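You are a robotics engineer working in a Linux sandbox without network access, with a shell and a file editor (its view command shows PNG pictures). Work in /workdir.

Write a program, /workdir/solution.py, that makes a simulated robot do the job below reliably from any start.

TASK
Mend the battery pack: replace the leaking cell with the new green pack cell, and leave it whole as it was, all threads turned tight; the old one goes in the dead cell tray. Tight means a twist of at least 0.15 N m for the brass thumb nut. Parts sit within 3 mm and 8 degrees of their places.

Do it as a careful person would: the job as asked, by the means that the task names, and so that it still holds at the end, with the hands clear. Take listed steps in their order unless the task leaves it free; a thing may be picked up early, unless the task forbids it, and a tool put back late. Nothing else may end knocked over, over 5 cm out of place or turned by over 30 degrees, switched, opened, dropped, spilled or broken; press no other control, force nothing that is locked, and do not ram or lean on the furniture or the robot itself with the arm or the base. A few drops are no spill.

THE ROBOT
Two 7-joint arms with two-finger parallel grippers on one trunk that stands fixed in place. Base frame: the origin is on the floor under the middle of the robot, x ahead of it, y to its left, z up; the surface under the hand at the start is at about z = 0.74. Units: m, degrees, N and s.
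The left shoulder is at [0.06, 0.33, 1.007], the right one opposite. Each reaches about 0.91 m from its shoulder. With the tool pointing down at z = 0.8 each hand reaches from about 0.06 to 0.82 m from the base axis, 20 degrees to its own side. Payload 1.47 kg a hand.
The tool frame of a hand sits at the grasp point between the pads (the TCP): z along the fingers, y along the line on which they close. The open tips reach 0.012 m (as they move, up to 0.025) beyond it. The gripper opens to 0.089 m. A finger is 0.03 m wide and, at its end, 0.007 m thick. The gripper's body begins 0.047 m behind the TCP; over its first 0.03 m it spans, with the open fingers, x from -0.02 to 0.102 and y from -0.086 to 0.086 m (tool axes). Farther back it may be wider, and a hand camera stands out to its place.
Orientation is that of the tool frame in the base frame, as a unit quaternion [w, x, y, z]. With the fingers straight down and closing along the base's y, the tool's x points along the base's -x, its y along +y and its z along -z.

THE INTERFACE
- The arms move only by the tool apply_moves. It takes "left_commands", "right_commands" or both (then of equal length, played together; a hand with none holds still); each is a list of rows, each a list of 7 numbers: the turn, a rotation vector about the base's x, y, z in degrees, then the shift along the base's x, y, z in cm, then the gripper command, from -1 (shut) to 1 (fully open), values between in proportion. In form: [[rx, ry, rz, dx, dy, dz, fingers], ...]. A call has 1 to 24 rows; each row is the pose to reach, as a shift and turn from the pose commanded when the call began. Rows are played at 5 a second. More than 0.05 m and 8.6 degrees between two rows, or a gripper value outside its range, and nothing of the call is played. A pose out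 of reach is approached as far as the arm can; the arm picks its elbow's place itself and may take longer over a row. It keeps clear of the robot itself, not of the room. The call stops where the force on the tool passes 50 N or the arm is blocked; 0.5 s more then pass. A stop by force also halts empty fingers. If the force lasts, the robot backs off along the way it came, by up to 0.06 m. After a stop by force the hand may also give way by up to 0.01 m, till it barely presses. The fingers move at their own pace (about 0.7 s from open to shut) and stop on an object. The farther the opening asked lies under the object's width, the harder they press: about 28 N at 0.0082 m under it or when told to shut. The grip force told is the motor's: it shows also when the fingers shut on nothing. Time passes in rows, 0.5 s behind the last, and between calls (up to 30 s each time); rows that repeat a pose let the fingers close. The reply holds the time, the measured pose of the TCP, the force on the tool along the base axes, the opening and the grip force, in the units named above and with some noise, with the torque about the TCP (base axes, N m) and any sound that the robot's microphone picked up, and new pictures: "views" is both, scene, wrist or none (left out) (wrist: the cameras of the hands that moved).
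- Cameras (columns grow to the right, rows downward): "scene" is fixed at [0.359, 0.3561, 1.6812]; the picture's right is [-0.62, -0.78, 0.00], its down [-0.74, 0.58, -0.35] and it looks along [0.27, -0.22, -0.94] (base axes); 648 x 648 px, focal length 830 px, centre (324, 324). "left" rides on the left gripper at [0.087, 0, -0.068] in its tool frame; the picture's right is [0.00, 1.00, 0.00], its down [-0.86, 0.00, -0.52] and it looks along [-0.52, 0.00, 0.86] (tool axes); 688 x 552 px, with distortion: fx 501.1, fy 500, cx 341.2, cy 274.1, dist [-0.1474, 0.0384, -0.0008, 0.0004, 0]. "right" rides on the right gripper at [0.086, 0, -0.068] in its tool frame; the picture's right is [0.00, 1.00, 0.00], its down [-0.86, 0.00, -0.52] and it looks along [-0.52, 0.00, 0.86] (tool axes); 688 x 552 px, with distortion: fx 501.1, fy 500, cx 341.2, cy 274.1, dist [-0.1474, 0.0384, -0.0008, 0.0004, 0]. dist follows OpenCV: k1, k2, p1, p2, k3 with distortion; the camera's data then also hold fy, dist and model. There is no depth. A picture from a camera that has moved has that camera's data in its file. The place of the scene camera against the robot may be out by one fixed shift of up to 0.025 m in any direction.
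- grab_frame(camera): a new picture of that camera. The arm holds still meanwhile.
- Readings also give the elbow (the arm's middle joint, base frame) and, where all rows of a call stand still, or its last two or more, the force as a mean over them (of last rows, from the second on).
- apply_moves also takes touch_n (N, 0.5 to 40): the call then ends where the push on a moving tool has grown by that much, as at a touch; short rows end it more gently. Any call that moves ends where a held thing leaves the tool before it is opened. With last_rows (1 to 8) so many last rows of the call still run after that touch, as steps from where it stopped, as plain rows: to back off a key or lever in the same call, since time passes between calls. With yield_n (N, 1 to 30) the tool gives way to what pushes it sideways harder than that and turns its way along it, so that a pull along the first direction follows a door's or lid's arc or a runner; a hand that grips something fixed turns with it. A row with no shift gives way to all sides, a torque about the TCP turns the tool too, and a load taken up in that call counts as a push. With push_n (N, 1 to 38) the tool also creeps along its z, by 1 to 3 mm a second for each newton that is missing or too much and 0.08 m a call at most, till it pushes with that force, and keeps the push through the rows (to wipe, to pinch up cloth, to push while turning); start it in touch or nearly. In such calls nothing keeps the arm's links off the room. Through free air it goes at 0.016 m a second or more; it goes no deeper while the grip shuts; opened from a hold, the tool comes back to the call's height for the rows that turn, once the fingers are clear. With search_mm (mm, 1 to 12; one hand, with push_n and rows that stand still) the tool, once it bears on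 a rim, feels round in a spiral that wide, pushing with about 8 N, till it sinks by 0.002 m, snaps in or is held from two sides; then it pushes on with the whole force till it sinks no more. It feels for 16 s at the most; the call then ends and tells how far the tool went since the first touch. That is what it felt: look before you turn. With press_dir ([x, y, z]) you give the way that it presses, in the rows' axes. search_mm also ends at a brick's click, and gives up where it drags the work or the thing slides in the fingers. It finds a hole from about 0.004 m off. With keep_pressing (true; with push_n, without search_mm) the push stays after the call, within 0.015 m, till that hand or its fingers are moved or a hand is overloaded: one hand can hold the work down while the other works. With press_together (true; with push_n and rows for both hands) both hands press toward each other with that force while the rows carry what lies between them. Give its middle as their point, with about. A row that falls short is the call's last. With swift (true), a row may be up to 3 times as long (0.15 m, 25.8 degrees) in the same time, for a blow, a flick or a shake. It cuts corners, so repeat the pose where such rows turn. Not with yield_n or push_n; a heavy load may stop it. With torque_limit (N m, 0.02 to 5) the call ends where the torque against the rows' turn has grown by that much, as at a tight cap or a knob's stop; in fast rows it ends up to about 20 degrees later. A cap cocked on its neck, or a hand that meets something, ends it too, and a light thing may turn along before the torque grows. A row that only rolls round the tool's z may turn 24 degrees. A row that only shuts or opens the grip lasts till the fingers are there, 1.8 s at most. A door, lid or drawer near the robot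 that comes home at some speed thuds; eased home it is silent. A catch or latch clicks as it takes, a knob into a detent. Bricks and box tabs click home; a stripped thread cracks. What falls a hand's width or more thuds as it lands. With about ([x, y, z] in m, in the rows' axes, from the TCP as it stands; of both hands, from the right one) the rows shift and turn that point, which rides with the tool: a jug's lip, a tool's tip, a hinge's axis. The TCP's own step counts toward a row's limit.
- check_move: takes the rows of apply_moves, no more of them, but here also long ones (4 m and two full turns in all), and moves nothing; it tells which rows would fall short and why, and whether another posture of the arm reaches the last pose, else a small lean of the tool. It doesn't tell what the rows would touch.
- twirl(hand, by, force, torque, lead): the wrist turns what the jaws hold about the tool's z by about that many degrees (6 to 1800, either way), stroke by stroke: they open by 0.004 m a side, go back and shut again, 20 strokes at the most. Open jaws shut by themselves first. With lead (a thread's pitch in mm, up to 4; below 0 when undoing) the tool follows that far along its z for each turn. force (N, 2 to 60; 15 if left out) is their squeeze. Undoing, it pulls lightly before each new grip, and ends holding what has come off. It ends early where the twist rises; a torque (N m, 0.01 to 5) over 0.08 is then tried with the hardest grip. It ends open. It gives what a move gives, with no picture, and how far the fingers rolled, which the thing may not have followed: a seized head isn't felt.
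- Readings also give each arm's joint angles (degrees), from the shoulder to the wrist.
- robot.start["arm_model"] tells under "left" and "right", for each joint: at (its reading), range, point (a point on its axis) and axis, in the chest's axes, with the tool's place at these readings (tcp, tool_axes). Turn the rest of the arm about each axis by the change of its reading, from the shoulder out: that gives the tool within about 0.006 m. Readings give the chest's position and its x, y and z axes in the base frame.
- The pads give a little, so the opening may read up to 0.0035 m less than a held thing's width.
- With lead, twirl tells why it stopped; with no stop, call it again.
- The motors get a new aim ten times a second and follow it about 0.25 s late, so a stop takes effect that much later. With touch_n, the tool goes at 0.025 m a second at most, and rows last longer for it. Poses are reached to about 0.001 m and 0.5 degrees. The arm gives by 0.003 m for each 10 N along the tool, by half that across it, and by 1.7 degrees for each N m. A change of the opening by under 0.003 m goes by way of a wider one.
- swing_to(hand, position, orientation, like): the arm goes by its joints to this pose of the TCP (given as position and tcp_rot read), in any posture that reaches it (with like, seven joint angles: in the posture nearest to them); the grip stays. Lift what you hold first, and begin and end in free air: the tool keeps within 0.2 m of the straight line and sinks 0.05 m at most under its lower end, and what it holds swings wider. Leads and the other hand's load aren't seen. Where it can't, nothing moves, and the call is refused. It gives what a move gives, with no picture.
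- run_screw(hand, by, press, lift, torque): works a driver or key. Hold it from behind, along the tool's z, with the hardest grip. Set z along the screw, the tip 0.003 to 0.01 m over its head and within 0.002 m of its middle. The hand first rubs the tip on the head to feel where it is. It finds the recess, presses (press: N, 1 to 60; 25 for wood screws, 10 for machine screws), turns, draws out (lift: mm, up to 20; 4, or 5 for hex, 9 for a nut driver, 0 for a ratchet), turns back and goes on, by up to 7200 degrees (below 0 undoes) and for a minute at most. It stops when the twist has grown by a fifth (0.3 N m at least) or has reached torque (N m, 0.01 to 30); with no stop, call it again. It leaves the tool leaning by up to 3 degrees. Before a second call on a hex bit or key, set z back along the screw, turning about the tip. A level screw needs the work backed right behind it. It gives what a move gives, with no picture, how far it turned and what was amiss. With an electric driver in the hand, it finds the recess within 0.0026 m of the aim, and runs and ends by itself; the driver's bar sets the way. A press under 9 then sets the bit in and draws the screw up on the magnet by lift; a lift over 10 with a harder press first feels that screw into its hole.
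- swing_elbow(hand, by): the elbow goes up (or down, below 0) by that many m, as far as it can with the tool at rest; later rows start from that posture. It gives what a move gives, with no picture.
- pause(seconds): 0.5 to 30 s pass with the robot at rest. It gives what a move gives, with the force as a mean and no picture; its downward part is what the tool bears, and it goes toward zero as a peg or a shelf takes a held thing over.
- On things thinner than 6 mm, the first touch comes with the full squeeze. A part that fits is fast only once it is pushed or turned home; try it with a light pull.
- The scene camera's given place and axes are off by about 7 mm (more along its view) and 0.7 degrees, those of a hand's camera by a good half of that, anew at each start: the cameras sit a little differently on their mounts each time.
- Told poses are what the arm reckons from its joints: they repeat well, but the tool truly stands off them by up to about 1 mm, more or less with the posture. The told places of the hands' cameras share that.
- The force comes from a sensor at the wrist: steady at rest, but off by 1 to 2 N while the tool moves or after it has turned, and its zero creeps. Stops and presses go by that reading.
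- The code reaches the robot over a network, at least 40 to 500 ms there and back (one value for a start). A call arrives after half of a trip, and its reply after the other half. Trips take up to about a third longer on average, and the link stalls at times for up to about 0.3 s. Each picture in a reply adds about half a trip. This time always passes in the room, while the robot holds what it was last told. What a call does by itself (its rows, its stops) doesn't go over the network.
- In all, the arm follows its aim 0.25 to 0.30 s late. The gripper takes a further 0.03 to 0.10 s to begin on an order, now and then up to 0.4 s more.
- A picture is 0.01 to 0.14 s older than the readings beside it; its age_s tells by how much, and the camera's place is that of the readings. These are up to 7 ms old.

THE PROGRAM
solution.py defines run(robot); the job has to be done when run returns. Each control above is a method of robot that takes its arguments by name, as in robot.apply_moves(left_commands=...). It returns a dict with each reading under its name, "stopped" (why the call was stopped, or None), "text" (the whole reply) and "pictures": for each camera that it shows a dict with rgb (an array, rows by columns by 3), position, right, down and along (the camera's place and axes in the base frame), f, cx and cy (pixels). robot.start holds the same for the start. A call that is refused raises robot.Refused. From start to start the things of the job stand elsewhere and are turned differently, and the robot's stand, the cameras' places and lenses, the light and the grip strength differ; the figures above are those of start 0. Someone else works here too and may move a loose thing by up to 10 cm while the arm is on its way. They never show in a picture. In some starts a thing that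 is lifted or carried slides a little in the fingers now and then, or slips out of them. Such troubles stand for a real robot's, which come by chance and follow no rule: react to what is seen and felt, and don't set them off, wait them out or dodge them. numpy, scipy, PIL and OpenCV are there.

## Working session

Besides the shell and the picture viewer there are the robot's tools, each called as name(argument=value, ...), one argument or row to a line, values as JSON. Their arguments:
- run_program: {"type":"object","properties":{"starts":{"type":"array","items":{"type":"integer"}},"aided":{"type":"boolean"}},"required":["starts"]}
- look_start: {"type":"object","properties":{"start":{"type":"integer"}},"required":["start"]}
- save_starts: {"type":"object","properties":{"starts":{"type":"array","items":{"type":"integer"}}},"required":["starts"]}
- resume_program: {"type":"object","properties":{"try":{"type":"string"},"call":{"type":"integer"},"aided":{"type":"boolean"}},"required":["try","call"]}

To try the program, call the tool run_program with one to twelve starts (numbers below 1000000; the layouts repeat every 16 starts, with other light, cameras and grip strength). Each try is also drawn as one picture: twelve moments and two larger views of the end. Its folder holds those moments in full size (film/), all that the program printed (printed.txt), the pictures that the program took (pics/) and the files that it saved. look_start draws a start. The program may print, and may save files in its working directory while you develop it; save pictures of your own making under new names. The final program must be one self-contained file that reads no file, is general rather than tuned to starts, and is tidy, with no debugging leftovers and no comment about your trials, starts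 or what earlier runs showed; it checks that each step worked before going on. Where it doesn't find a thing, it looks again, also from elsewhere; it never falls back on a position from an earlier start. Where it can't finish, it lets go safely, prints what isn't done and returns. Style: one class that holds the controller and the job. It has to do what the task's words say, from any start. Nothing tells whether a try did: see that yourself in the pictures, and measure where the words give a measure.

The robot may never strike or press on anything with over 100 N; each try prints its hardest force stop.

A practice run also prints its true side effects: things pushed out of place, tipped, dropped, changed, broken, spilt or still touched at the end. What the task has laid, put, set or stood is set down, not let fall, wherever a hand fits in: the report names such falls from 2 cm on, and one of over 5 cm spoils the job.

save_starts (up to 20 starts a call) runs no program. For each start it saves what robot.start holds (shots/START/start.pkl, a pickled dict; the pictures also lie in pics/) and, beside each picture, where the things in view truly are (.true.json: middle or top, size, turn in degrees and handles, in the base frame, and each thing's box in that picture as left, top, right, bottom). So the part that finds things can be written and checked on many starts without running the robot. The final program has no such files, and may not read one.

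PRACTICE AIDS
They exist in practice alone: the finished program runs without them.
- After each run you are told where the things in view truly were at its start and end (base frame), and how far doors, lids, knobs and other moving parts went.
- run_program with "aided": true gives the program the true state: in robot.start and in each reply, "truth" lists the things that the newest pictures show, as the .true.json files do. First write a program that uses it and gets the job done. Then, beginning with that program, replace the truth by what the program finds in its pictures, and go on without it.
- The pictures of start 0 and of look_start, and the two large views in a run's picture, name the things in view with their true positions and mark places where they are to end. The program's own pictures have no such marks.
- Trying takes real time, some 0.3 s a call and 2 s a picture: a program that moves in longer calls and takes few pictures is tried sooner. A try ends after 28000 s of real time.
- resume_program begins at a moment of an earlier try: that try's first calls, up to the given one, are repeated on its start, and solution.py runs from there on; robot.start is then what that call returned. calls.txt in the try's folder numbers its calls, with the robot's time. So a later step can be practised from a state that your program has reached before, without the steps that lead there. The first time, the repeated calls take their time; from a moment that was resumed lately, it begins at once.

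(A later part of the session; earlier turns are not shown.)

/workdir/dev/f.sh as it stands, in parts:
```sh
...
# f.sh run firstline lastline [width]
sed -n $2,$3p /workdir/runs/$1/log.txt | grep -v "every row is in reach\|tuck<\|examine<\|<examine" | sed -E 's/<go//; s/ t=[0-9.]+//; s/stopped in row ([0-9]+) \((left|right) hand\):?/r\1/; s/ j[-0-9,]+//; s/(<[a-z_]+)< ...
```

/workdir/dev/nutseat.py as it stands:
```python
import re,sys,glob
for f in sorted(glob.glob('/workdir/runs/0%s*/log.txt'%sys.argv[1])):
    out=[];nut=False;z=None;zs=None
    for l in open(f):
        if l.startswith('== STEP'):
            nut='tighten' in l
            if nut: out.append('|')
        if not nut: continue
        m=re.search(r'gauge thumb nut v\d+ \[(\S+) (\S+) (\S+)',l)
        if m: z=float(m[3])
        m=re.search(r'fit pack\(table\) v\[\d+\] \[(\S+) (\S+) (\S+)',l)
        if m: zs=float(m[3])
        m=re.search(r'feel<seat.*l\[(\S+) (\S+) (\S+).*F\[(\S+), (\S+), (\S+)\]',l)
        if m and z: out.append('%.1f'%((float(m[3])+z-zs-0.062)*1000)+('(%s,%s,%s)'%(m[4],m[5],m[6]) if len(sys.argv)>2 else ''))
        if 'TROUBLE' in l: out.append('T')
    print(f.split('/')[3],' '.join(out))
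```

```bash
cd /workdir; python dev/nutseat.py 28; grep -c INJECT runs/028*/log.txt | tr '\n' ' '; echo; grep -h "top of thumb" runs/028*/log.txt | awk '{printf "%s ", $5}'; echo; n=$(grep -n TROUBLE runs/028_start18/log.txt | head -1 | cut -d: -f1); grep -n "TROUBLE\|INJECT" runs/028_start18/log.txt | head -4 | cut -c1-150;  sed -n $((n-28)),$((n+22))p runs/028_start18/log.txt | grep -v "every row" | sed -E 's/ t=[0-9.]+//; s/(<[a-z_]+)<[a-z_<]+/\1/' | cut -c1-215
```

```text
028_start16 | T T 7.7 4.5 | 4.6 |
028_start17 | 4.2 | 5.0 |
028_start18 
028_start19 | 4.0 | 4.3 |
028_start20 | 5.2 | 8.3 4.8 |
028_start21 
028_start22 | 4.4 | 5.2 |
028_start23 | 4.8 | 5.4 |
028_start25 | 4.7 | T 8.4 4.6 |
028_start26 | 4.1 | 4.4 |
028_start27 | 6.1 | 5.2 |
028_start30 | 5.0 T T T T T T T T
runs/028_start16/log.txt:0 runs/028_start17/log.txt:2 runs/028_start18/log.txt:0 runs/028_start19/log.txt:2 runs/028_start20/log.txt:0 runs/028_start21/log.txt:2 runs/028_start22/log.txt:2 runs/028_start23/log.txt:0 runs/028_start25/log.txt:0 runs/028_start26/log.txt:2 runs/028_start27/log.txt:1 runs/028_start30/log.txt:0 
-1.30 -1.30 -1.30 -1.40 -1.00 -1.50 -1.40 -1.30 -1.20 -1.50 -1.50 -1.40 -1.10 -1.10 -1.40 -1.10 -1.50 -1.30 -1.10 -1.10 -1.20 -1.10 -1.40 -1.30 -1.20 -1.20 -1.20 -5.90 
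252:TROUBLE the thumb nut slipped out of the fingers
471:TROUBLE the left hand fell short of its goal
474:TROUBLE in recover stopped in row 7 (left hand): the arm was blocked (arm near the other arm); the commanded pose is now the measured one
477:TROUBLE in recover stopped in row 2 (left hand): the arm was blocked (arm near the other arm); the commanded pose is now the measured one
157 roll<rewind [12] l[0.4496 0.1741 0.8331 | 59.7 0.2 0.1] F[0.0, 0.0, 0.0] T0.0 w0.036 sw25 j104,24,-83,136,35,46,-124
158 load<grip pause[0.5] l[0.4497 0.1743 0.8332 | 60.1 0.2 0.1] F[0.0, 0.1, -0.3] T0.0 w0.036 sw25 j104,25,-83,136,35,46,-124
159 fingers<grip [2] l[0.4495 0.1744 0.8331 | 60.1 0.2 0.1] F[-1.0, 0.6, -0.4] T0.0 w0.0239 sw25 j104,25,-83,136,35,47,-124
160 roll<unscrew [15, 0.12] l[0.4494 0.1737 0.8339 | -29.7 0.1 -0.1] F[-1.4, -1.9, 1.1] T-0.02 w0.0236 sw74 j104,71,-96,131,72,82,123
161 fingers<unscrew [2] l[0.4498 0.1746 0.8340 | -29.8 0.1 -0.1] F[-0.3, -0.5, 0.3] T0.0 w0.036 sw74 j104,71,-96,131,72,82,123
162 roll<rewind [13] l[0.4498 0.1738 0.8337 | 59.5 -0.1 0.1] F[-0.3, -0.2, 0.1] T0.01 w0.036 sw26 j104,25,-83,136,36,47,-125
163 load<grip pause[0.5] l[0.4499 0.1740 0.8339 | 59.8 -0.1 0.1] F[-0.3, 0.1, 0.3] T0.0 w0.036 sw26 j104,25,-83,136,36,47,-125
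164 fingers<grip [2] l[0.4497 0.1741 0.8338 | 59.8 0.0 0.2] F[-0.7, 0.3, 0.5] T0.0 w0.0239 sw26 j104,25,-83,136,36,47,-125
165 roll<unscrew [15, 0.12] l[0.4498 0.1738 0.8345 | -30.1 -0.1 -0.1] F[1.3, -2.8, 0.0] T-0.02 w0.0236 sw74 j104,72,-96,131,72,82,123
166 fingers<unscrew [2] l[0.4499 0.1746 0.8346 | -30.1 -0.1 -0.1] F[-0.2, -0.6, 0.1] T0.0 w0.036 sw74 j104,72,-96,132,72,82,123
167 roll<rewind [12] l[0.4499 0.1744 0.8345 | 59.6 0.3 0.0] F[0.3, -0.5, -0.1] T-0.01 w0.036 sw26 j104,26,-84,136,36,47,-126
168 load<grip pause[0.5] l[0.4500 0.1747 0.8346 | 60.0 0.2 -0.1] F[0.2, -0.3, -0.3] T0.0 w0.036 sw26 j104,26,-84,136,37,47,-125
169 fingers<grip [2] l[0.4496 0.1747 0.8346 | 60.0 0.2 -0.0] F[-1.4, 0.1, 0.0] T-0.01 w0.0236 sw26 j104,26,-84,136,37,48,-125
170 roll<unscrew [15, 0.12] l[0.4496 0.1738 0.8351 | -29.9 0.2 -0.1] F[0.9, -2.9, 0.3] T0.0 w0.0236 sw75 j104,72,-96,131,72,83,123
171 fingers<unscrew [2] l[0.4496 0.1743 0.8352 | -29.8 0.1 -0.0] F[-0.3, -0.5, 0.1] T0.0 w0.0356 sw75 j104,72,-96,131,72,83,123
172 roll<rewind [13] l[0.4493 0.1740 0.8346 | 59.6 0.2 0.1] F[0.4, -0.1, 0.4] T0.0 w0.0356 sw27 j104,27,-84,136,38,48,-126
173 load<grip pause[0.5] l[0.4494 0.1743 0.8346 | 60.0 0.2 0.1] F[0.2, 0.2, 0.3] T0.01 w0.0356 sw28 j105,27,-84,136,38,48,-126
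174 fingers<grip [2] l[0.4490 0.1745 0.8349 | 60.0 0.1 0.2] F[-1.7, 0.4, 0.7] T0.01 w0.0236 sw28 j105,27,-84,136,38,48,-126
175 roll<unscrew [15, 0.12] l[0.4500 0.1735 0.8353 | -29.9 0.4 0.0] F[-2.7, -2.4, 0.2] T-0.01 w0.0236 sw75 j104,73,-96,131,73,83,123
176 fingers<unscrew [2] l[0.4500 0.1739 0.8355 | -30.4 0.3 0.1] F[-0.5, -0.3, -0.1] T0.0 w0.0356 sw75 j104,72,-96,131,72,83,122
177 roll<rewind [12] l[0.4502 0.1738 0.8353 | 60.1 0.3 0.0] F[-0.5, 0.4, -0.3] T0.01 w0.0356 sw28 j105,28,-84,135,39,49,-127
178 load<grip pause[0.5] l[0.4502 0.1738 0.8354 | 60.1 0.3 0.0] F[-0.2, 0.2, -0.2] T0.0 w0.0356 sw28 j105,28,-84,135,39,49,-127
179 fingers<grip [2] l[0.4500 0.1740 0.8353 | 60.1 0.2 0.1] F[-1.2, 0.6, -0.3] T0.0 w0.0236 sw28 j105,28,-84,135,39,49,-127
180 roll<unscrew [15, 0.12] l[0.4501 0.1738 0.8357 | -29.5 -0.3 -0.2] F[0.9, -2.5, 0.2] T0.0 w0.0236 sw76 j104,73,-96,132,73,84,123
181 load<comes_off pause[0.5] l[0.4500 0.1737 0.8356 | -29.8 -0.3 -0.2] F[1.1, -2.7, 0.2] T0.0 w0.0236 sw76 j104,73,-96,132,73,84,123
182 feel<comes_off [4, 3.91] l[0.4495 0.1741 0.8394 | -29.9 -0.1 0.0] F[0.2, -0.2, -0.8] T0.0 w0.0236 sw76 j104,73,-97,131,73,84,123
183 load<comes_off pause[0.5] l[0.4496 0.1738 0.8394 | -29.9 -0.1 0.0] F[0.2, 0.0, -0.7] T0.0 w0.0236 sw76 j104,73,-97,131,73,84,123
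184 feel<pick_up [17, 20] l[0.4493 0.1741 0.8568 | -29.9 -0.1 -0.1] F[0.2, 0.1, 0.4] T0.0 w0.0 sw76 j104,72,-99,130,70,85,123 STOP stopped in row 17 (left hand): the held thing left the tool; the commanded pose is n
TROUBLE the thumb nut slipped out of the fingers
185 fingers<recover [2] l[0.4494 0.1742 0.8568 | -29.9 -0.1 0.0] F[0.1, 0.0, 0.3] T0.0 w0.004 sw76 j104,72,-99,130,70,85,123
186 tuck<move swing_elbow['left', 0.16232749369338134] l[0.4491 0.1737 0.8566 | -30.0 -0.0 -0.1] F[0.0, 0.0, 0.5] T0.01 w0.004 sw27 j110,26,-90,135,35,51,146
187 move<recover [7] l[0.4501 0.1746 0.9116 | -29.9 -0.1 0.0] F[0.1, -0.2, 0.3] T0.0 w0.004 sw31 j119,29,-103,131,33,61,146
188 fingers<search [2] l[0.4500 0.1744 0.9113 | -29.9 -0.1 0.0] F[0.0, 0.0, 0.2] T0.0 w0.0599 sw31 j119,29,-103,131,33,61,146
189 move<travel [4] l[0.4353 0.1884 0.9400 | -44.8 -0.0 0.3] F[0.2, 0.5, 0.1] T0.0 w0.0599 sw31 j128,30,-115,132,30,65,132
190 VIEW 17 examine<search
191 tuck<move swing_elbow['left', -0.037252781356076126] l[0.4350 0.1882 0.9397 | -44.7 0.1 0.2] F[0.1, 0.5, 0.4] T0.0 w0.0599 sw47 j118,43,-110,131,42,73,122
192 move<travel [14] l[0.4632 0.1888 0.9406 | -135.2 -0.2 -0.2] F[0.5, 1.4, -0.6] T0.0 w0.0599 sw20 j125,19,-110,127,21,61,48
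193 VIEW 18 examine<search
194 tuck<move swing_elbow['left', -0.03258301424258133] l[0.4630 0.1886 0.9416 | -135.2 -0.2 -0.2] F[0.8, 1.5, -0.6] T0.0 w0.0599 sw36 j114,32,-105,126,34,68,37
195 tuck<move swing_elbow['left', -0.03353671941544829] l[0.4631 0.1885 0.9418 | -135.2 -0.1 -0.1] F[0.6, 1.1, -0.4] T0.01 w0.0599 sw49 j109,44,-105,125,45,75,29
196 move<travel [16] l[0.4593 0.1562 0.9394 | 119.7 -0.3 0.0] F[0.7, 1.2, -0.7] T0.0 w0.0599 sw23 j122,21,-105,126,23,62,-55
197 VIEW 19 examine<search
   locate thumb nut v[17, 18, 19] [0.4499 0.1731 0.8168 | 134.6 0.5 0.9] 40 ['0.80/1.00/54'] [([0.33, 0.232, 0.747], 162.0, 0), ([0.449, 0.174, 0.814], 165.0, 0)]
198 fingers<reach_for [2] l[0.4594 0.1564 0.9394 | 119.9 -0.3 0.0] F[0.7, 1.0, -0.5] T0.0 w0.036 sw23 j122,21,-105,126,23,62,-55 cpu11.7
   chose [0.4496 0.1741 0.8353 | 110.2 0.0 0.0] [0.015  0.015  0.0149 0.0149]
200 tuck<move swing_elbow['left', -0.01126429661980727] l[0.4595 0.1565 0.9394 | 119.8 -0.2 -0.1] F[1.0, 1.2, -0.5] T0.0 w0.036 sw29 j119,27,-103,125,29,64,-59
201 move<travel [3] l[0.4495 0.1744 0.9003 | 110.4 0.3 0.1] F[0.8, 0.8, -0.3] T0.0 w0.036 sw25 j120,24,-103,133,29,56,-70
202 VIEW 20 look<reach_for
   fit pack(table) v[20] [0.4598 0.2363 0.7405 | -98.4 0.0 0.0] sup 0.71 seen 0.78 d [0.0010 -0.0005 0.0000 | 1.4 0.0 0.0]
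203 move<settle [2] l[0.4502 0.1731 0.9007 | 111.3 -0.2 0.1] F[0.7, 0.9, -0.1] T0.0 w0.036 sw26 j119,24,-102,132,28,57,-69
```

```bash
cd /workdir && sed -n 385,478p runs/028_start18/log.txt | grep -v "every row\|VIEW\|settle" | sed -E 's/ t=[0-9.]+//; s/(<[a-z_]+)<[a-z_<]+/\1/; s/ F\[[^]]*\] T[-0-9.]+//' | cut -c1-200
```

```text
297 load<grip pause[0.5] l[0.4554 0.2358 0.8113 | -94.4 0.0 0.0] w0.034 sw26 j94,26,-80,139,39,43,70
298 fingers<grip [2] l[0.4556 0.2362 0.8115 | -94.3 0.0 0.0] w0.022 sw26 j94,26,-80,139,39,43,70 HEARD pop
299 feel<pick_up [17, 20] l[0.4556 0.2360 0.8317 | -94.5 0.0 0.0] w0.022 sw26 j100,25,-87,138,36,46,72
300 load<pick_up pause[0.5] l[0.4556 0.2360 0.8316 | -94.5 0.0 0.0] w0.022 sw26 j100,25,-87,138,36,46,72
301 move<pick_up [4] l[0.4555 0.2364 0.8624 | -94.5 0.0 0.0] w0.022 sw27 j108,26,-96,137,34,52,73
   gauge board v31 [-0.0005 0.0006 -0.0344 | -0.1 0.1 0.0] d[-0.8  0.6  0.6] sup 0.87 score 110/111
   chose [0.4707 0.0917 0.7685 | 165.0 -0.1 0.0] [0.0308 0.0307 0.0306 0.0304]
304 move<travel [7] l[0.4563 0.2362 0.9409 | -94.5 0.0 0.0] w0.022 sw33 j117,31,-112,131,32,66,74
305 move<travel [12] l[0.4706 0.0921 0.9399 | -94.5 0.0 0.0] w0.022 sw36 j109,32,-91,116,35,68,89
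306 tuck<move swing_elbow['left', -0.040434928619253394] l[0.4703 0.0919 0.9402 | -94.5 0.0 0.0] w0.022 sw50 j108,45,-95,115,46,76,82
307 move<travel [16] l[0.4706 0.0910 0.9407 | 165.2 0.0 0.1] w0.022 sw23 j109,21,-86,117,24,63,-3
308 move<travel [7] l[0.4710 0.0920 0.8582 | 165.3 0.0 0.1] w0.022 sw25 j97,26,-71,123,32,52,-8
309 move<travel [12, 8] l[0.4706 0.0921 0.8034 | 164.8 -0.1 0.0] w0.022 sw28 j89,32,-62,125,40,46,-13
   gauge board v32 [-0.0016 0.0001 -0.0346 | -0.1 0.2 0.0] d[-1.1 -0.5 -0.2] sup 0.90 score 114/114
312 move<creep [6, 2.5] l[0.4698 0.0914 0.7828 | 164.8 -0.0 -0.1] w0.022 sw29 j87,34,-59,125,43,45,-15
313 feel<set_down [22, 2.5] l[0.4695 0.0914 0.7748 | 164.8 -0.0 -0.1] w0.022 sw29 j86,35,-57,125,44,44,-16 STOP stopped in row 9 (left hand): 
314 fingers<release [2] l[0.4696 0.0914 0.7745 | 165.3 -0.0 -0.1] w0.034 sw29 j86,35,-57,125,44,44,-15
315 move<set_down [4] l[0.4695 0.0916 0.8149 | 165.3 -0.0 -0.1] w0.034 sw27 j91,30,-64,125,38,47,-11
== STEP 6 take off the clamp bar call 315
   chose [0.4572 0.2551 0.7997 | 175.9 0.0 0.0] [ 0.015  -0.0114]
318 fingers<reach_for [2] l[0.4692 0.0913 0.8151 | 165.3 -0.2 0.3] w0.0167 sw27 j91,30,-63,124,38,48,-12
   chose [0.4572 0.2551 0.7997 | 175.9 0.0 0.0] [ 0.015  -0.0114]
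320 move<travel [3] l[0.4697 0.0919 0.8708 | 165.3 -0.2 0.3] w0.0167 sw25 j99,25,-73,123,30,54,-7
321 tuck<move swing_elbow['left', -0.014270148845650905] l[0.4695 0.0917 0.8706 | 165.2 -0.3 0.3] w0.0167 sw31 j101,30,-77,122,36,57,-11
322 move<travel [7] l[0.4570 0.2548 0.8704 | 175.6 0.1 -0.2] w0.0167 sw27 j108,26,-100,137,33,52,-18
   fit pack(table) v[33] [0.4560 0.2367 0.7405 | -94.1 0.0 0.0] sup 0.90 seen 0.90 d [-0.0008 0.0002 0.0000 | 0.0 0.0 0.0]
325 move<creep [14, 2.5] l[0.4576 0.2559 0.7996 | 175.6 -0.2 0.1] w0.0167 sw24 j88,24,-75,140,38,41,-22
   fit pack(table) v[34] [0.4557 0.2370 0.7405 | -94.1 0.0 0.0] sup 0.85 seen 0.62 d [-0.0003 -0.0004 0.0000 | -0.0 0.0 0.0]
327 load<grip pause[0.5] l[0.4577 0.2558 0.7997 | 175.6 -0.2 0.1] w0.0167 sw24 j88,24,-75,140,38,41,-22
328 fingers<grip [2] l[0.4572 0.2559 0.8000 | 175.8 -0.2 0.1] w0.0101 sw24 j88,24,-76,140,38,41,-22 HEARD pop
329 feel<pick_up [17, 20] l[0.4577 0.2556 0.8197 | 175.6 -0.2 0.1] w0.0101 sw23 j94,23,-83,140,35,43,-19
330 load<pick_up pause[0.5] l[0.4577 0.2557 0.8197 | 175.6 -0.2 0.1] w0.0101 sw23 j94,23,-83,140,35,43,-19
331 move<pick_up [5] l[0.4580 0.2554 0.8640 | 175.6 -0.2 0.1] w0.0101 sw25 j107,24,-98,138,31,51,-18
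   gauge clamp bar v35 [-0.0003 0.0001 -0.0278 | 179.9 -0.7 0.0] d[-0.3  0.1  1.1] sup 1.00 score 46/48
   chose [0.3208 0.4011 0.7683 | -90.0 -0.7 0.0] [0.0295 0.0262 0.0261 0.0257]
334 move<travel [16] l[0.3206 0.4015 0.8700 | -89.7 -0.4 0.1] w0.0101 sw49 j109,54,-124,160,47,67,37
335 move<travel [15, 8] l[0.3202 0.4006 0.8033 | -90.3 -0.8 0.3] w0.0101 sw42 j105,44,-110,164,58,52,33
   gauge clamp bar v36 [0.0009 0.0008 -0.0283 | 179.9 -0.3 0.1] d[ 1.2  0.6 -0.5] sup 1.00 score 50/50
338 move<creep [6, 2.5] l[0.3208 0.4027 0.7828 | -89.7 -0.4 0.1] w0.0101 sw39 j100,40,-104,164,61,47,32
339 feel<set_down [22, 2.5] l[0.3203 0.4026 0.7699 | -89.8 -0.4 -0.1] w0.0101 sw37 j97,38,-99,164,63,43,31 STOP stopped in row 13 (left hand):
340 fingers<release [2] l[0.3205 0.4027 0.7696 | -89.7 0.0 -0.2] w0.0173 sw37 j97,38,-99,164,63,43,31
341 move<set_down [4] l[0.3198 0.4023 0.8100 | -89.8 0.0 -0.2] w0.0173 sw44 j105,46,-111,164,56,54,34
== STEP 7 take off the clamp bar call 341
   chose [0.4543 0.2178 0.7997 | 175.9 0.0 0.0] [ 0.0118 -0.013 ]
   chose [0.4543 0.2178 0.7997 | 175.9 0.0 0.0] [ 0.0118 -0.013 ]
345 move<travel [4] l[0.3201 0.4026 0.8701 | -89.8 -0.2 -0.1] w0.0173 sw50 j108,55,-124,160,47,68,36
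346 move<travel [15] l[0.4548 0.2171 0.8709 | 175.8 -0.1 0.0] w0.0173 sw28 j110,27,-97,136,34,54,-14
   fit pack(table) v[37] [0.4560 0.2370 0.7405 | -94.1 0.0 0.0] sup 0.88 seen 0.92 d [-0.0001 0.0004 0.0000 | -0.0 0.0 0.0]
350 move<creep [15, 2.5] l[0.4550 0.2179 0.7995 | 175.9 -0.2 0.0] w0.0173 sw26 j92,27,-75,138,41,42,-18
   fit pack(table) v[38] [0.4554 0.2372 0.7405 | -94.0 0.0 0.0] sup 0.91 seen 0.63 d [-0.0001 -0.0006 0.0000 | 0.1 0.0 0.0]
353 load<grip pause[0.5] l[0.4540 0.2177 0.8000 | 175.9 -0.2 0.0] w0.0173 sw26 j92,27,-75,138,41,42,-18
354 fingers<grip [2] l[0.4537 0.2181 0.8002 | 176.0 0.2 0.3] w0.0101 sw26 j93,27,-76,139,41,42,-18 HEARD pop
355 feel<pick_up [17, 20] l[0.4537 0.2185 0.8199 | 175.9 0.2 0.4] w0.0101 sw25 j98,25,-82,139,38,44,-16
356 load<pick_up pause[0.5] l[0.4533 0.2182 0.8201 | 175.9 0.2 0.4] w0.0101 sw25 j98,25,-82,139,38,44,-16
357 move<pick_up [5] l[0.4533 0.2177 0.8639 | 175.9 0.2 0.4] w0.0101 sw27 j110,26,-96,137,34,51,-14
   gauge clamp bar v39 [-0.0007 0.0001 -0.0281 | 179.9 -1.0 0.0] d[-0.4  0.1  1. ] sup 0.86 score 33/35
   chose [0.4108 0.0411 0.7686 | 165.0 -1.0 0.0] [0.0262 0.026  0.0255 0.025 ]
360 move<travel [16] l[0.4531 0.2178 1.0698 | 175.9 0.2 0.4] w0.0101 sw37 j121,32,-123,113,27,86,-12
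361 tuck<move swing_elbow['left', 0.017450306967575248] l[0.4533 0.2183 1.0699 | 175.9 0.2 0.4] w0.0101 sw27 j131,25,-128,114,20,83,-6
362 move<travel [14] l[0.4103 0.0406 1.0706 | 165.2 -1.0 -0.3] w0.0101 sw29 j132,23,-106,103,22,85,7
363 move<travel [17] l[0.4115 0.0410 0.8935 | 165.2 -1.0 0.2] w0.0101 sw26 j119,24,-85,125,30,58,2
364 move<travel [4] l[0.4115 0.0413 0.8936 | 165.2 -1.1 0.1] w0.0101 sw26 j119,24,-85,125,30,58,2
TROUBLE the left hand fell short of its goal
365 move<recover [3] l[0.4111 0.0414 0.9102 | 165.2 -1.3 -0.1] w0.0101 sw26 j121,24,-88,123,28,61,3
366 let_up<recover [9] r[0.4067 0.1742 0.7734 | -59.7 0.1 42.1] w0.0 j-79,-48,130,122,-29,-14,-16 STOP stopped in row 7 (left hand): the arm was blocked (arm near the other arm); the commanded pose is
TROUBLE in recover stopped in row 7 (left hand): the arm was blocked (arm near the other arm); the commanded pose is now the measured one
367 move<recover [2] l[0.4115 0.0414 0.9108 | 165.2 -1.3 -0.1] w0.0101 sw26 j121,24,-88,123,28,61,3
368 let_up<recover [9] r[0.4065 0.1739 0.7743 | -59.8 -0.0 42.1] w0.0 j-78,-47,130,122,-29,-14,-16 STOP stopped in row 2 (left hand): the arm was blocked (arm near the other arm); the commanded pose i
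TROUBLE in recover stopped in row 2 (left hand): the arm was blocked (arm near the other arm); the commanded pose is now the measured one
369 move<recover [2] l[0.4115 0.0415 0.9107 | 165.2 -1.3 -0.1] w0.0101 sw26 j121,24,-88,123,28,61,3
```

View /workdir/runs/028_start18/film.png

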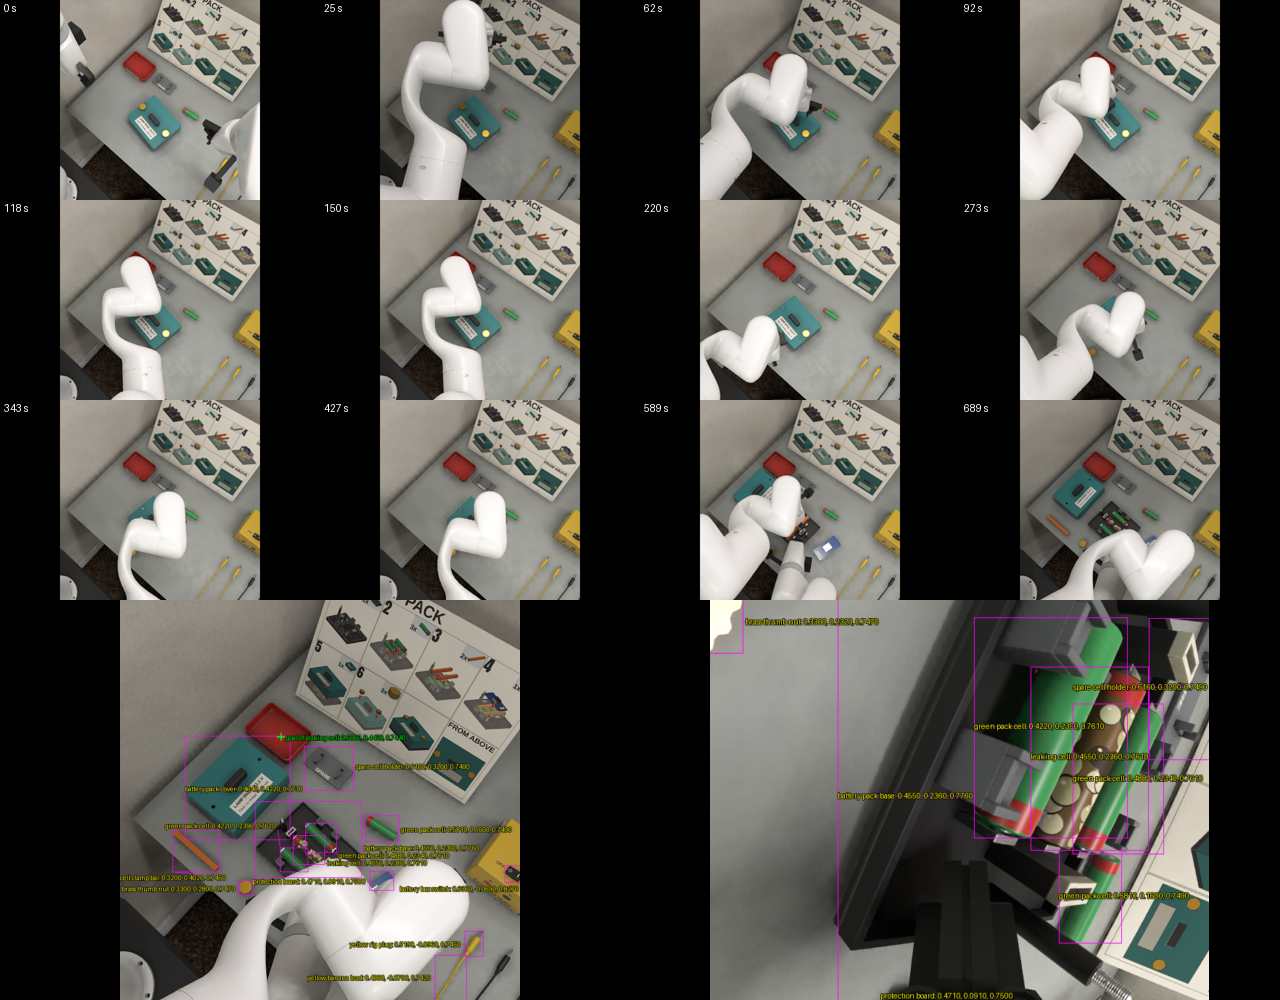

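```bash
cd /workdir && cat > dev/t.sh <<'E'
#!/bin/bash
# t.sh run k before after [width]: the lines round the k-th TROUBLE
n=$(grep -n TROUBLE /workdir/runs/$1/log.txt | sed -n $2p | cut -d: -f1)
sed -n $((n-$3)),$((n+$4))p /workdir/runs/$1/log.txt | grep -v "every row\|VIEW\|settle" | sed -E 's/ t=[0-9.]+//; s/(<[a-z_]+)<[a-z_<]+/\1/; s/ T[-0-9.]+ / /; s/stopped in row ([0-9]+) \((left|right) hand\):?/r\1/; s/(\.[0-9]{4})[0-9]+/\1/g' | cut -c1-${5:-200}
E
chmod +x dev/t.sh; grep "wall" runs/028_start20/log.txt | tail -1; dev/t.sh 028_start20 1 12 48 215; echo; dev/t.sh 028_start16 1 10 6
```

```text
   wall 0.600 ground 0.333
323 move<creep [6, 2.5] l[0.6498 0.1416 0.7823 | -104.7 -0.2 0.1] F[0.1, -0.2, 0.1] w0.0101 sw31 j49,51,-42,87,38,57,71
324 feel<set_down [22, 2.5] l[0.6496 0.1416 0.7696 | -104.7 -0.2 0.0] F[0.0, 0.1, 0.0] w0.0101 sw31 j49,52,-42,87,39,56,71 STOP r12
325 fingers<release [2] l[0.6495 0.1413 0.7691 | -104.8 0.3 -0.2] F[-0.2, 0.1, 0.0] w0.0173 sw32 j49,52,-42,87,39,56,71
326 move<set_down [4] l[0.6496 0.1415 0.8094 | -104.7 0.1 -0.3] F[-0.1, -0.2, -0.1] w0.0167 sw31 j50,48,-43,86,36,60,73
== STEP 8 find the leaking cell call 326
327 fingers<inspect_cells [2] l[0.6497 0.1412 0.8098 | -104.8 0.1 -0.3] F[0.0, 0.0, -0.3] w0.0604 sw31 j50,48,-43,86,36,60,73
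328 move<travel [4] l[0.6503 0.1414 0.8711 | -104.8 0.1 -0.3] F[-0.1, 0.0, -0.1] w0.0604 sw30 j50,44,-46,84,32,67,75
329 tuck<move swing_elbow['left', -0.0453] l[0.6500 0.1413 0.8708 | -104.8 0.1 -0.2] F[-0.3, 0.0, -0.1] w0.0604 sw-52 j-25,56,68,82,-52,76,120
330 move<travel [9] l[0.4908 0.2695 0.8791 | -105.1 0.3 0.1] F[-0.1, 0.2, -0.1] w0.0604 sw-42 j-77,39,93,129,-46,63,117 STOP r9 the arm was blocked (forearm on something outside); the commanded pose is now the measu
TROUBLE r9 the arm was blocked (forearm on something outside); the commanded pose is now the measured one
331 move<recover [5] l[0.4914 0.2694 0.9109 | -105.2 0.3 0.1] F[-0.2, 0.2, 0.1] w0.0604 sw-42 j-80,39,98,127,-43,67,115
332 let_up<recover [9] r[0.3908 0.2502 0.8125 | 135.1 -0.3 -51.8] F[-0.6, 0.0, -0.2] w0.0 j104,52,-43,94,152,2,-18
333 move<let_up [6] r[0.3164 0.1740 0.8956 | 135.2 0.0 -50.0] F[-0.4, 0.1, 0.1] w0.0 j128,32,-59,116,152,-4,-23
334 move<let_up [21] r[0.4199 -0.3604 1.0608 | -100.1 0.0 0.2] F[-0.2, 0.0, -0.6] w0.0 j60,-39,-47,122,-27,87,-58
335 move<unfold [6] l[0.4906 0.2697 1.0603 | -105.2 0.3 0.2] F[-0.1, 0.3, -0.3] w0.0604 sw-45 j-84,36,114,109,-33,88,111
336 move<unfold [4] l[0.4202 0.2599 1.0999 | -112.6 -0.1 -0.2] F[-0.1, 0.3, -0.1] w0.0604 sw-52 j-92,43,130,114,-32,96,110
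337 unfold<travel swing_to['left', [0.62, 0.08, 1.07], [-1.1683e-17, 0.9816, 6.0107e-17, 0.1908], [85, 25, -65, 93, 18, 58, 12]] l[0.6202 0.0797 1.0701 | -179.9 21.9 0.1] F[-0.2, 0.4, 0.0] w0.0604 sw23 j82,22,-66,93
338 tuck<move swing_elbow['left', -0.0146] l[0.6201 0.0800 1.0702 | -179.9 21.9 0.1] F[-0.2, 0.5, -0.2] w0.0604 sw31 j86,28,-74,93,23,59,11
339 move<travel [13] l[0.4401 0.3171 0.8898 | -105.0 -0.0 -0.2] F[0.0, -0.2, -0.1] w0.0604 sw34 j108,33,-110,140,37,59,48
   fit pack(table) v[36] [0.4408 0.3148 0.7406 | -89.5 0.0 0.0] sup 0.73 seen 0.97 d [0.0005 0.0010 0.0000 | 0.1 0.0 0.0]
   share 0.42
   share 0.00
   share 0.93
   share 0.00
   share 0.61
   share 0.00
   share 0.40
   share 0.00
   share 0.93
== STEP 9 put the leaking cell in the tray call 340
341 move<travel [3] l[0.4463 0.3350 0.9415 | -105.0 0.2 -0.0] F[0.0, 0.4, -0.3] w0.0604 sw35 j108,34,-117,134,33,67,47
   fit pack(table) v[37] [0.4408 0.3155 0.7406 | -89.5 0.0 0.0] sup 0.81 seen 1.00 d [-0.0007 0.0000 0.0000 | -0.1 0.0 0.0]
   chose [0.4408 0.3155 0.7839 | -89.5 0.0 0.0] [0.0057 0.0054]
345 move<hold_down [23] r[0.3097 0.2425 0.9150 | -90.3 -0.1 40.9] F[0.0, 0.1, -0.5] w0.0 j83,28,-6,96,-46,57,15
346 move<hold_down [2] r[0.3096 0.2426 0.9157 | -90.3 -0.1 40.9] F[-0.5, -0.3, -0.2] w0.0 j83,28,-6,96,-46,57,15
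TROUBLE the right hand fell short of its goal
347 move<recover [2] l[0.4461 0.3345 0.9412 | -105.0 0.1 0.1] F[-0.1, 0.1, -0.3] w0.0604 sw35 j108,34,-117,134,33,67,47
348 move<let_up [22] r[0.4201 -0.3601 1.0599 | -100.1 0.3 0.2] F[-0.3, 0.0, 0.1] w0.0 j59,-39,-47,123,-27,86,-58
349 move<travel [2] l[0.4460 0.3352 0.9399 | -105.0 0.1 0.1] F[-0.1, -0.1, -0.1] w0.0604 sw35 j108,34,-117,134,33,67,47
   fit pack(table) v[38] [0.4407 0.3155 0.7406 | -89.5 0.0 0.0] sup 0.81 seen 1.00 d [-0.0001 -0.0001 0.0000 | 0.0 0.0 0.0]
   chose [0.4407 0.3155 0.7839 | -89.5 0.0 0.0] [0.0057 0.0054]
353 move<hold_down [23] r[0.3099 0.2432 0.9152 | -90.5 0.0 40.7] F[-0.8, -0.5, -0.4] w0.0 j83,28,-6,96,-46,57,15
354 move<hold_down [2] r[0.3101 0.2429 0.9156 | -90.4 0.1 40.7] F[-0.4, -0.1, -0.6] w0.0 j83,28,-6,96,-46,57,15
TROUBLE the right hand fell short of its goal
355 move<recover [2] l[0.4461 0.3352 0.9400 | -105.0 0.1 0.1] F[0.0, 0.2, 0.0] w0.0604 sw35 j108,34,-117,134,33,67,47
356 move<let_up [22] r[0.4197 -0.3602 1.0602 | -99.7 -0.1 0.2] F[-0.2, -0.3, 0.0] w0.0 j59,-38,-46,123,-27,86,-59
357 move<travel [2] l[0.4461 0.3352 0.9400 | -105.0 0.1 0.1] F[0.0, 0.1, -0.1] w0.0604 sw35 j108,34,-117,134,33,67,47
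   fit pack(table) v[39] [0.4407 0.3155 0.7406 | -89.5 0.0 0.0] sup 0.81 seen 1.00 d [0.0000 -0.0000 0.0000 | -0.0 0.0 0.0]
   chose [0.4407 0.3155 0.7839 | 90.5 0.0 0.0] [0.015  0.0147]

270 move<pick_up [5] l[0.5465 0.2166 0.8629 | 161.2 0.0 0.0] F[0.1, -0.1, -0.1] w0.01 sw24 j71,27,-63,117,30,54,-27
   gauge clamp bar v30 [0.0002 -0.0007 -0.0288 | -179.8 -1.8 -0.1] d[-0.7 -0.7 -0.1] sup 0.91 score 48/48
   chose [0.4501 0.0501 0.7692 | 75.0 -1.8 -0.0] [0.0297 0.0296 0.0292 0.0291]
273 tuck<move swing_elbow['left', -0.0176] l[0.5465 0.2170 0.8630 | 161.4 0.0 0.0] F[0.3, 0.0, 0.1] w0.01 sw33 j77,34,-71,116,39,58,-33
274 move<travel [11] l[0.5462 0.2160 1.0009 | 161.4 0.0 0.0] F[0.3, 0.0, -0.1] w0.01 sw29 j86,25,-85,105,26,75,-25
275 tuck<move swing_elbow['left', -0.0338] l[0.5465 0.2159 1.0009 | 161.2 0.0 0.1] F[0.2, -0.1, -0.4] w0.01 sw48 j86,41,-94,103,41,83,-35
276 move<travel [15] l[0.4541 0.0571 1.0002 | 78.6 -1.8 -0.3] F[0.3, 0.0, 0.4] w0.01 sw34 j116,29,-94,109,28,75,-88
277 move<travel [2] l[0.4542 0.0573 1.0002 | 78.6 -1.8 -0.3] F[0.4, 0.1, 0.3] w0.01 sw34 j116,29,-94,109,28,75,-88
TROUBLE the left hand fell short of its goal
278 move<recover [2] l[0.4542 0.0573 1.0002 | 78.6 -1.8 -0.3] F[0.5, 0.0, 0.3] w0.01 sw34 j116,29,-94,109,28,75,-88
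279 let_up<recover [9] r[0.5617 0.1193 0.7938 | -165.1 0.2 -34.9] F[-0.1, 0.1, -0.2] w0.0 j23,46,14,87,35,42,-8
280 move<let_up [6] r[0.5808 0.0470 0.9235 | -164.8 -0.1 -35.0] F[0.0, -0.1, -0.1] w0.0 j16,32,13,88,33,58,-6
281 move<let_up [17] r[0.4198 -0.3605 1.0598 | -100.3 0.1 0.1] F[-0.1, 0.3, 0.0] w0.0 j-1,-23,-4,124,-1,79,-83
   gauge clamp bar v31 [0.0014 -0.0011 -0.0297 | -179.9 -2.3 -0.1] d[ 1.2 -0.5 -1. ] sup 0.90 score 49/50
```

```bash
cd /workdir && grep -c swing_elbow runs/028*/log.txt | tr '\n' ' '; echo; grep " sw-" runs/028*/log.txt | grep -v "unfold" | sed -E 's/ t=[0-9.]+//; s/ F\[[^]]*\] T[-0-9.]+//' | cut -c10-190 | head -20; echo; for s in 16 17 19 21 22 25 26 27 30 23; do grep -h "hold_down.*\[6, 30" runs/028_start$s/log.txt | sed -E 's/.*r\[([^]]*)\].*/\1/' | tr '\n' ';'; echo " $s"; done
```

```text
runs/028_start16/log.txt:117 runs/028_start17/log.txt:109 runs/028_start18/log.txt:40 runs/028_start19/log.txt:121 runs/028_start20/log.txt:110 runs/028_start21/log.txt:65 runs/028_start22/log.txt:125 runs/028_start23/log.txt:107 runs/028_start25/log.txt:116 runs/028_start26/log.txt:95 runs/028_start27/log.txt:115 runs/028_start30/log.txt:168 
start20/log.txt:329 tuck<move<travel<inspect_cells swing_elbow['left', -0.04539300800281646] l[0.6500 0.1413 0.8708 | -104.8 0.1 -0.2] w0.0604 sw-52 j-25,56,68,82,-52,76,120
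start20/log.txt:330 move<travel<inspect_cells<go [9] l[0.4908 0.2695 0.8791 | -105.1 0.3 0.1] w0.0604 sw-42 j-77,39,93,129,-46,63,117 STOP stopped in row 9 (left hand): the arm was 
start20/log.txt:331 move<recover<recover<go [5] l[0.4914 0.2694 0.9109 | -105.2 0.3 0.1] w0.0604 sw-42 j-80,39,98,127,-43,67,115

0.5631 0.1213 0.7700 | -164.5 0.4 -35.7;0.5570 0.1232 0.7686 | 15.1 -0.3 42.9; 16
0.4803 0.1626 0.7681 | 119.9 -0.0 -43.1;0.4750 0.1700 0.7683 | 104.7 -0.2 -43.0;0.4801 0.1585 0.7693 | 150.0 0.3 -51.6; 17
0.5634 0.0883 0.7690 | -44.6 0.3 51.2; 19
0.5082 0.0773 0.7679 | -44.9 -0.0 51.4;0.5089 0.0764 0.7680 | 135.3 -0.1 -51.1; 21
0.4454 0.1438 0.7689 | 0.0 -0.5 42.9; 22
0.4968 0.1312 0.7679 | 134.9 -0.3 -51.0; 25
0.5769 0.1648 0.7690 | -44.9 -0.1 43.7;0.5773 0.1645 0.7689 | -45.1 0.1 43.8; 26
0.4811 0.1291 0.7681 | -14.8 -0.5 50.6; 27
0.4171 0.1169 0.7702 | -164.9 0.2 -36.1; 30
0.4344 0.0708 0.7678 | 150.4 0.8 -51.4; 23
```

```bash
cd /workdir && grep -n "TROUBLE\|INJECT" runs/028_start21/log.txt | cut -c1-120 | head -8; dev/t.sh 028_start21 3 22 30 190 | sed -E 's/ j[-0-9,]+//'
```

```text
252:INJECT thumb nut [0.5596 0.0934 0.8357 | -29.8 0.1 -0.2]
255:TROUBLE the thumb nut slipped out of the fingers
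441:INJECT clamp bar [0.5460 0.1388 0.8357 | 21.6 -1.1 0.3]
444:TROUBLE the clamp bar slipped out of the fingers
645:TROUBLE something is in the way of the clamp bar
670:TROUBLE something is in the way of the clamp bar
695:TROUBLE something is in the way of the clamp bar
722:TROUBLE something is in the way of the clamp bar
466 feel<touch_top [24, 12] l[0.5309 0.1715 0.8052 | -159.1 -0.0 0.1] F[-0.3, 0.1, 0.9] w0.0 sw25 STOP r16
467 move<touch_top [4] l[0.5312 0.1707 0.8256 | -159.1 -0.1 -0.4] F[0.1, 0.1, 0.0] w0.0 sw24
   top of clamp bar: -0.80 mm
== STEP 12 fit the clamp bar call 467
468 fingers<reach_for [2] l[0.5312 0.1707 0.8255 | -159.1 -0.1 -0.4] F[0.1, 0.0, 0.1] w0.0209 sw24
   chose [0.5854 0.3216 0.7693 | 99.0 0.0 0.0] [ 0.0016 -0.0019 -0.0035 -0.0063]
470 move<travel [3] l[0.5310 0.1711 0.8709 | -159.1 -0.1 -0.4] F[-0.1, -0.3, 0.0] w0.0209 sw21
471 tuck<move swing_elbow['left', -0.0189] l[0.5309 0.1710 0.8708 | -159.1 -0.1 -0.4] F[-0.1, 0.0, 0.1] w0.0209 sw32
472 tuck<move swing_elbow['left', -0.0144] l[0.5311 0.1711 0.8708 | -159.1 -0.1 -0.4] F[0.2, 0.0, 0.1] w0.0209 sw38
473 move<travel [16] l[0.5856 0.3215 0.8705 | 99.0 -0.2 0.3] F[0.3, -0.3, 0.8] w0.0209 sw23
474 move<travel [2] l[0.5851 0.3216 0.8559 | 99.1 0.3 0.0] F[0.5, -0.2, 0.6] w0.0209 sw23
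475 move<travel [6, 8] l[0.5850 0.3218 0.8342 | 99.1 -0.1 -0.3] F[-0.1, -0.2, 0.0] w0.0209 sw23
   fit clamp bar(table) v[61] [0.5857 0.3221 0.7408 | -80.9 -0.1 0.0] sup 1.00 seen 1.00 d [-0.0005 0.0004 0.0001 | 0.1 -0.1 0.0]
480 move<creep [15, 2.5] l[0.5863 0.3215 0.8110 | 99.1 0.0 -0.3] F[-0.2, 0.1, 0.6] w0.0209 sw25 STOP r7 
481 move<creep [10, 2.5] l[0.5865 0.3216 0.8110 | 99.1 0.0 -0.3] F[-0.1, 0.2, -0.1] w0.0209 sw25 STOP r2 
   fit clamp bar(table) v[62] [0.5857 0.3220 0.7410 | -80.9 -0.1 -0.0] sup 1.00 seen 1.00 d [0.0002 -0.0000 0.0002 | 0.0 -0.0 0.0]
TROUBLE something is in the way of the clamp bar
483 move<recover [11] l[0.5858 0.3221 0.9106 | 99.1 0.0 0.0] F[-0.1, 0.2, -0.1] w0.0209 sw21
484 fingers<search [2] l[0.5858 0.3222 0.9106 | 99.1 0.0 0.0] F[-0.1, 0.2, 0.2] w0.0601 sw21
485 move<travel [3] l[0.5911 0.3020 0.9410 | 104.8 0.0 -0.2] F[-0.1, 0.1, -0.1] w0.0601 sw21
487 move<travel [14] l[0.6054 0.3272 0.9407 | -164.9 -0.1 0.1] F[-0.2, 0.2, -0.5] w0.0601 sw38
489 tuck<move swing_elbow['left', 0.0205] l[0.6046 0.3277 0.9404 | -164.9 -0.1 0.1] F[0.0, 0.2, -0.4] w0.0601 sw30
490 move<travel [14] l[0.5812 0.3412 0.9410 | -75.0 -0.1 0.2] F[0.2, -0.1, 0.5] w0.0601 sw45
   locate clamp bar v[63, 64, 65] [0.5858 0.3217 0.7461 | -80.9 -0.1 0.0] 10 ['0.99/0.98/215'] [([0.531, 0.172, 0.776], -69.0, 0), ([0.585, 0.323, 0.745], 9.0, 180)]
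492 fingers<reach_for [2] l[0.5811 0.3412 0.9410 | -75.0 -0.1 0.2] F[0.3, 0.1, 0.5] w0.0209 sw45 cpu2.7
   chose [0.5939 0.2714 0.7693 | -80.9 0.0 0.0] [-0.0065 -0.0066 -0.0068 -0.0068]
494 tuck<move swing_elbow['left', 0.0372] l[0.5808 0.3413 0.9405 | -75.0 -0.1 0.2] F[0.0, -0.2, 0.6] w0.0209 sw29
495 move<travel [5] l[0.5935 0.2708 0.8705 | -80.7 0.0 -0.2] F[-0.1, -0.1, 0.3] w0.0209 sw31
496 move<travel [2] l[0.5944 0.2714 0.8555 | -81.1 0.1 0.2] F[0.1, 0.2, 0.1] w0.0209 sw32
497 move<travel [6, 8] l[0.5935 0.2719 0.8348 | -80.8 0.0 -0.2] F[-0.1, -0.2, 0.1] w0.0209 sw32
   fit clamp bar(table) v[66] [0.5858 0.3213 0.7408 | -80.9 -0.1 0.0] sup 1.00 seen 0.72 d [0.0003 -0.0001 0.0001 | 0.0 -0.1 0.0]
500 move<creep [15, 2.5] l[0.5946 0.2707 0.8110 | -81.1 -0.1 0.2] F[-0.2, 0.0, 0.5] w0.0209 sw32 STOP r7 
501 move<creep [10, 2.5] l[0.5945 0.2707 0.8110 | -81.1 -0.1 0.2] F[-0.2, -0.1, 0.4] w0.0209 sw32 STOP r2 
   fit clamp bar(table) v[67] [0.5857 0.3214 0.7410 | -80.9 -0.2 0.0] sup 1.00 seen 0.71 d [-0.0000 -0.0000 0.0002 | 0.0 -0.1 0.0]
TROUBLE something is in the way of the clamp bar
503 move<recover [11] l[0.5944 0.2709 0.9113 | -81.1 -0.1 0.2] F[-0.1, 0.1, -0.2] w0.0209 sw29
504 fingers<search [2] l[0.5944 0.2708 0.9112 | -81.1 -0.1 0.2] F[0.1, 0.1, 0.0] w0.0601 sw29
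505 move<travel [4] l[0.5801 0.3407 0.9397 | -74.9 0.1 -0.2] F[-0.2, 0.0, 0.3] w0.0601 sw28
507 move<travel [10] l[0.6000 0.3360 0.9406 | -135.0 -0.3 0.0] F[-0.2, 0.0, -0.5] w0.0601 sw21
```

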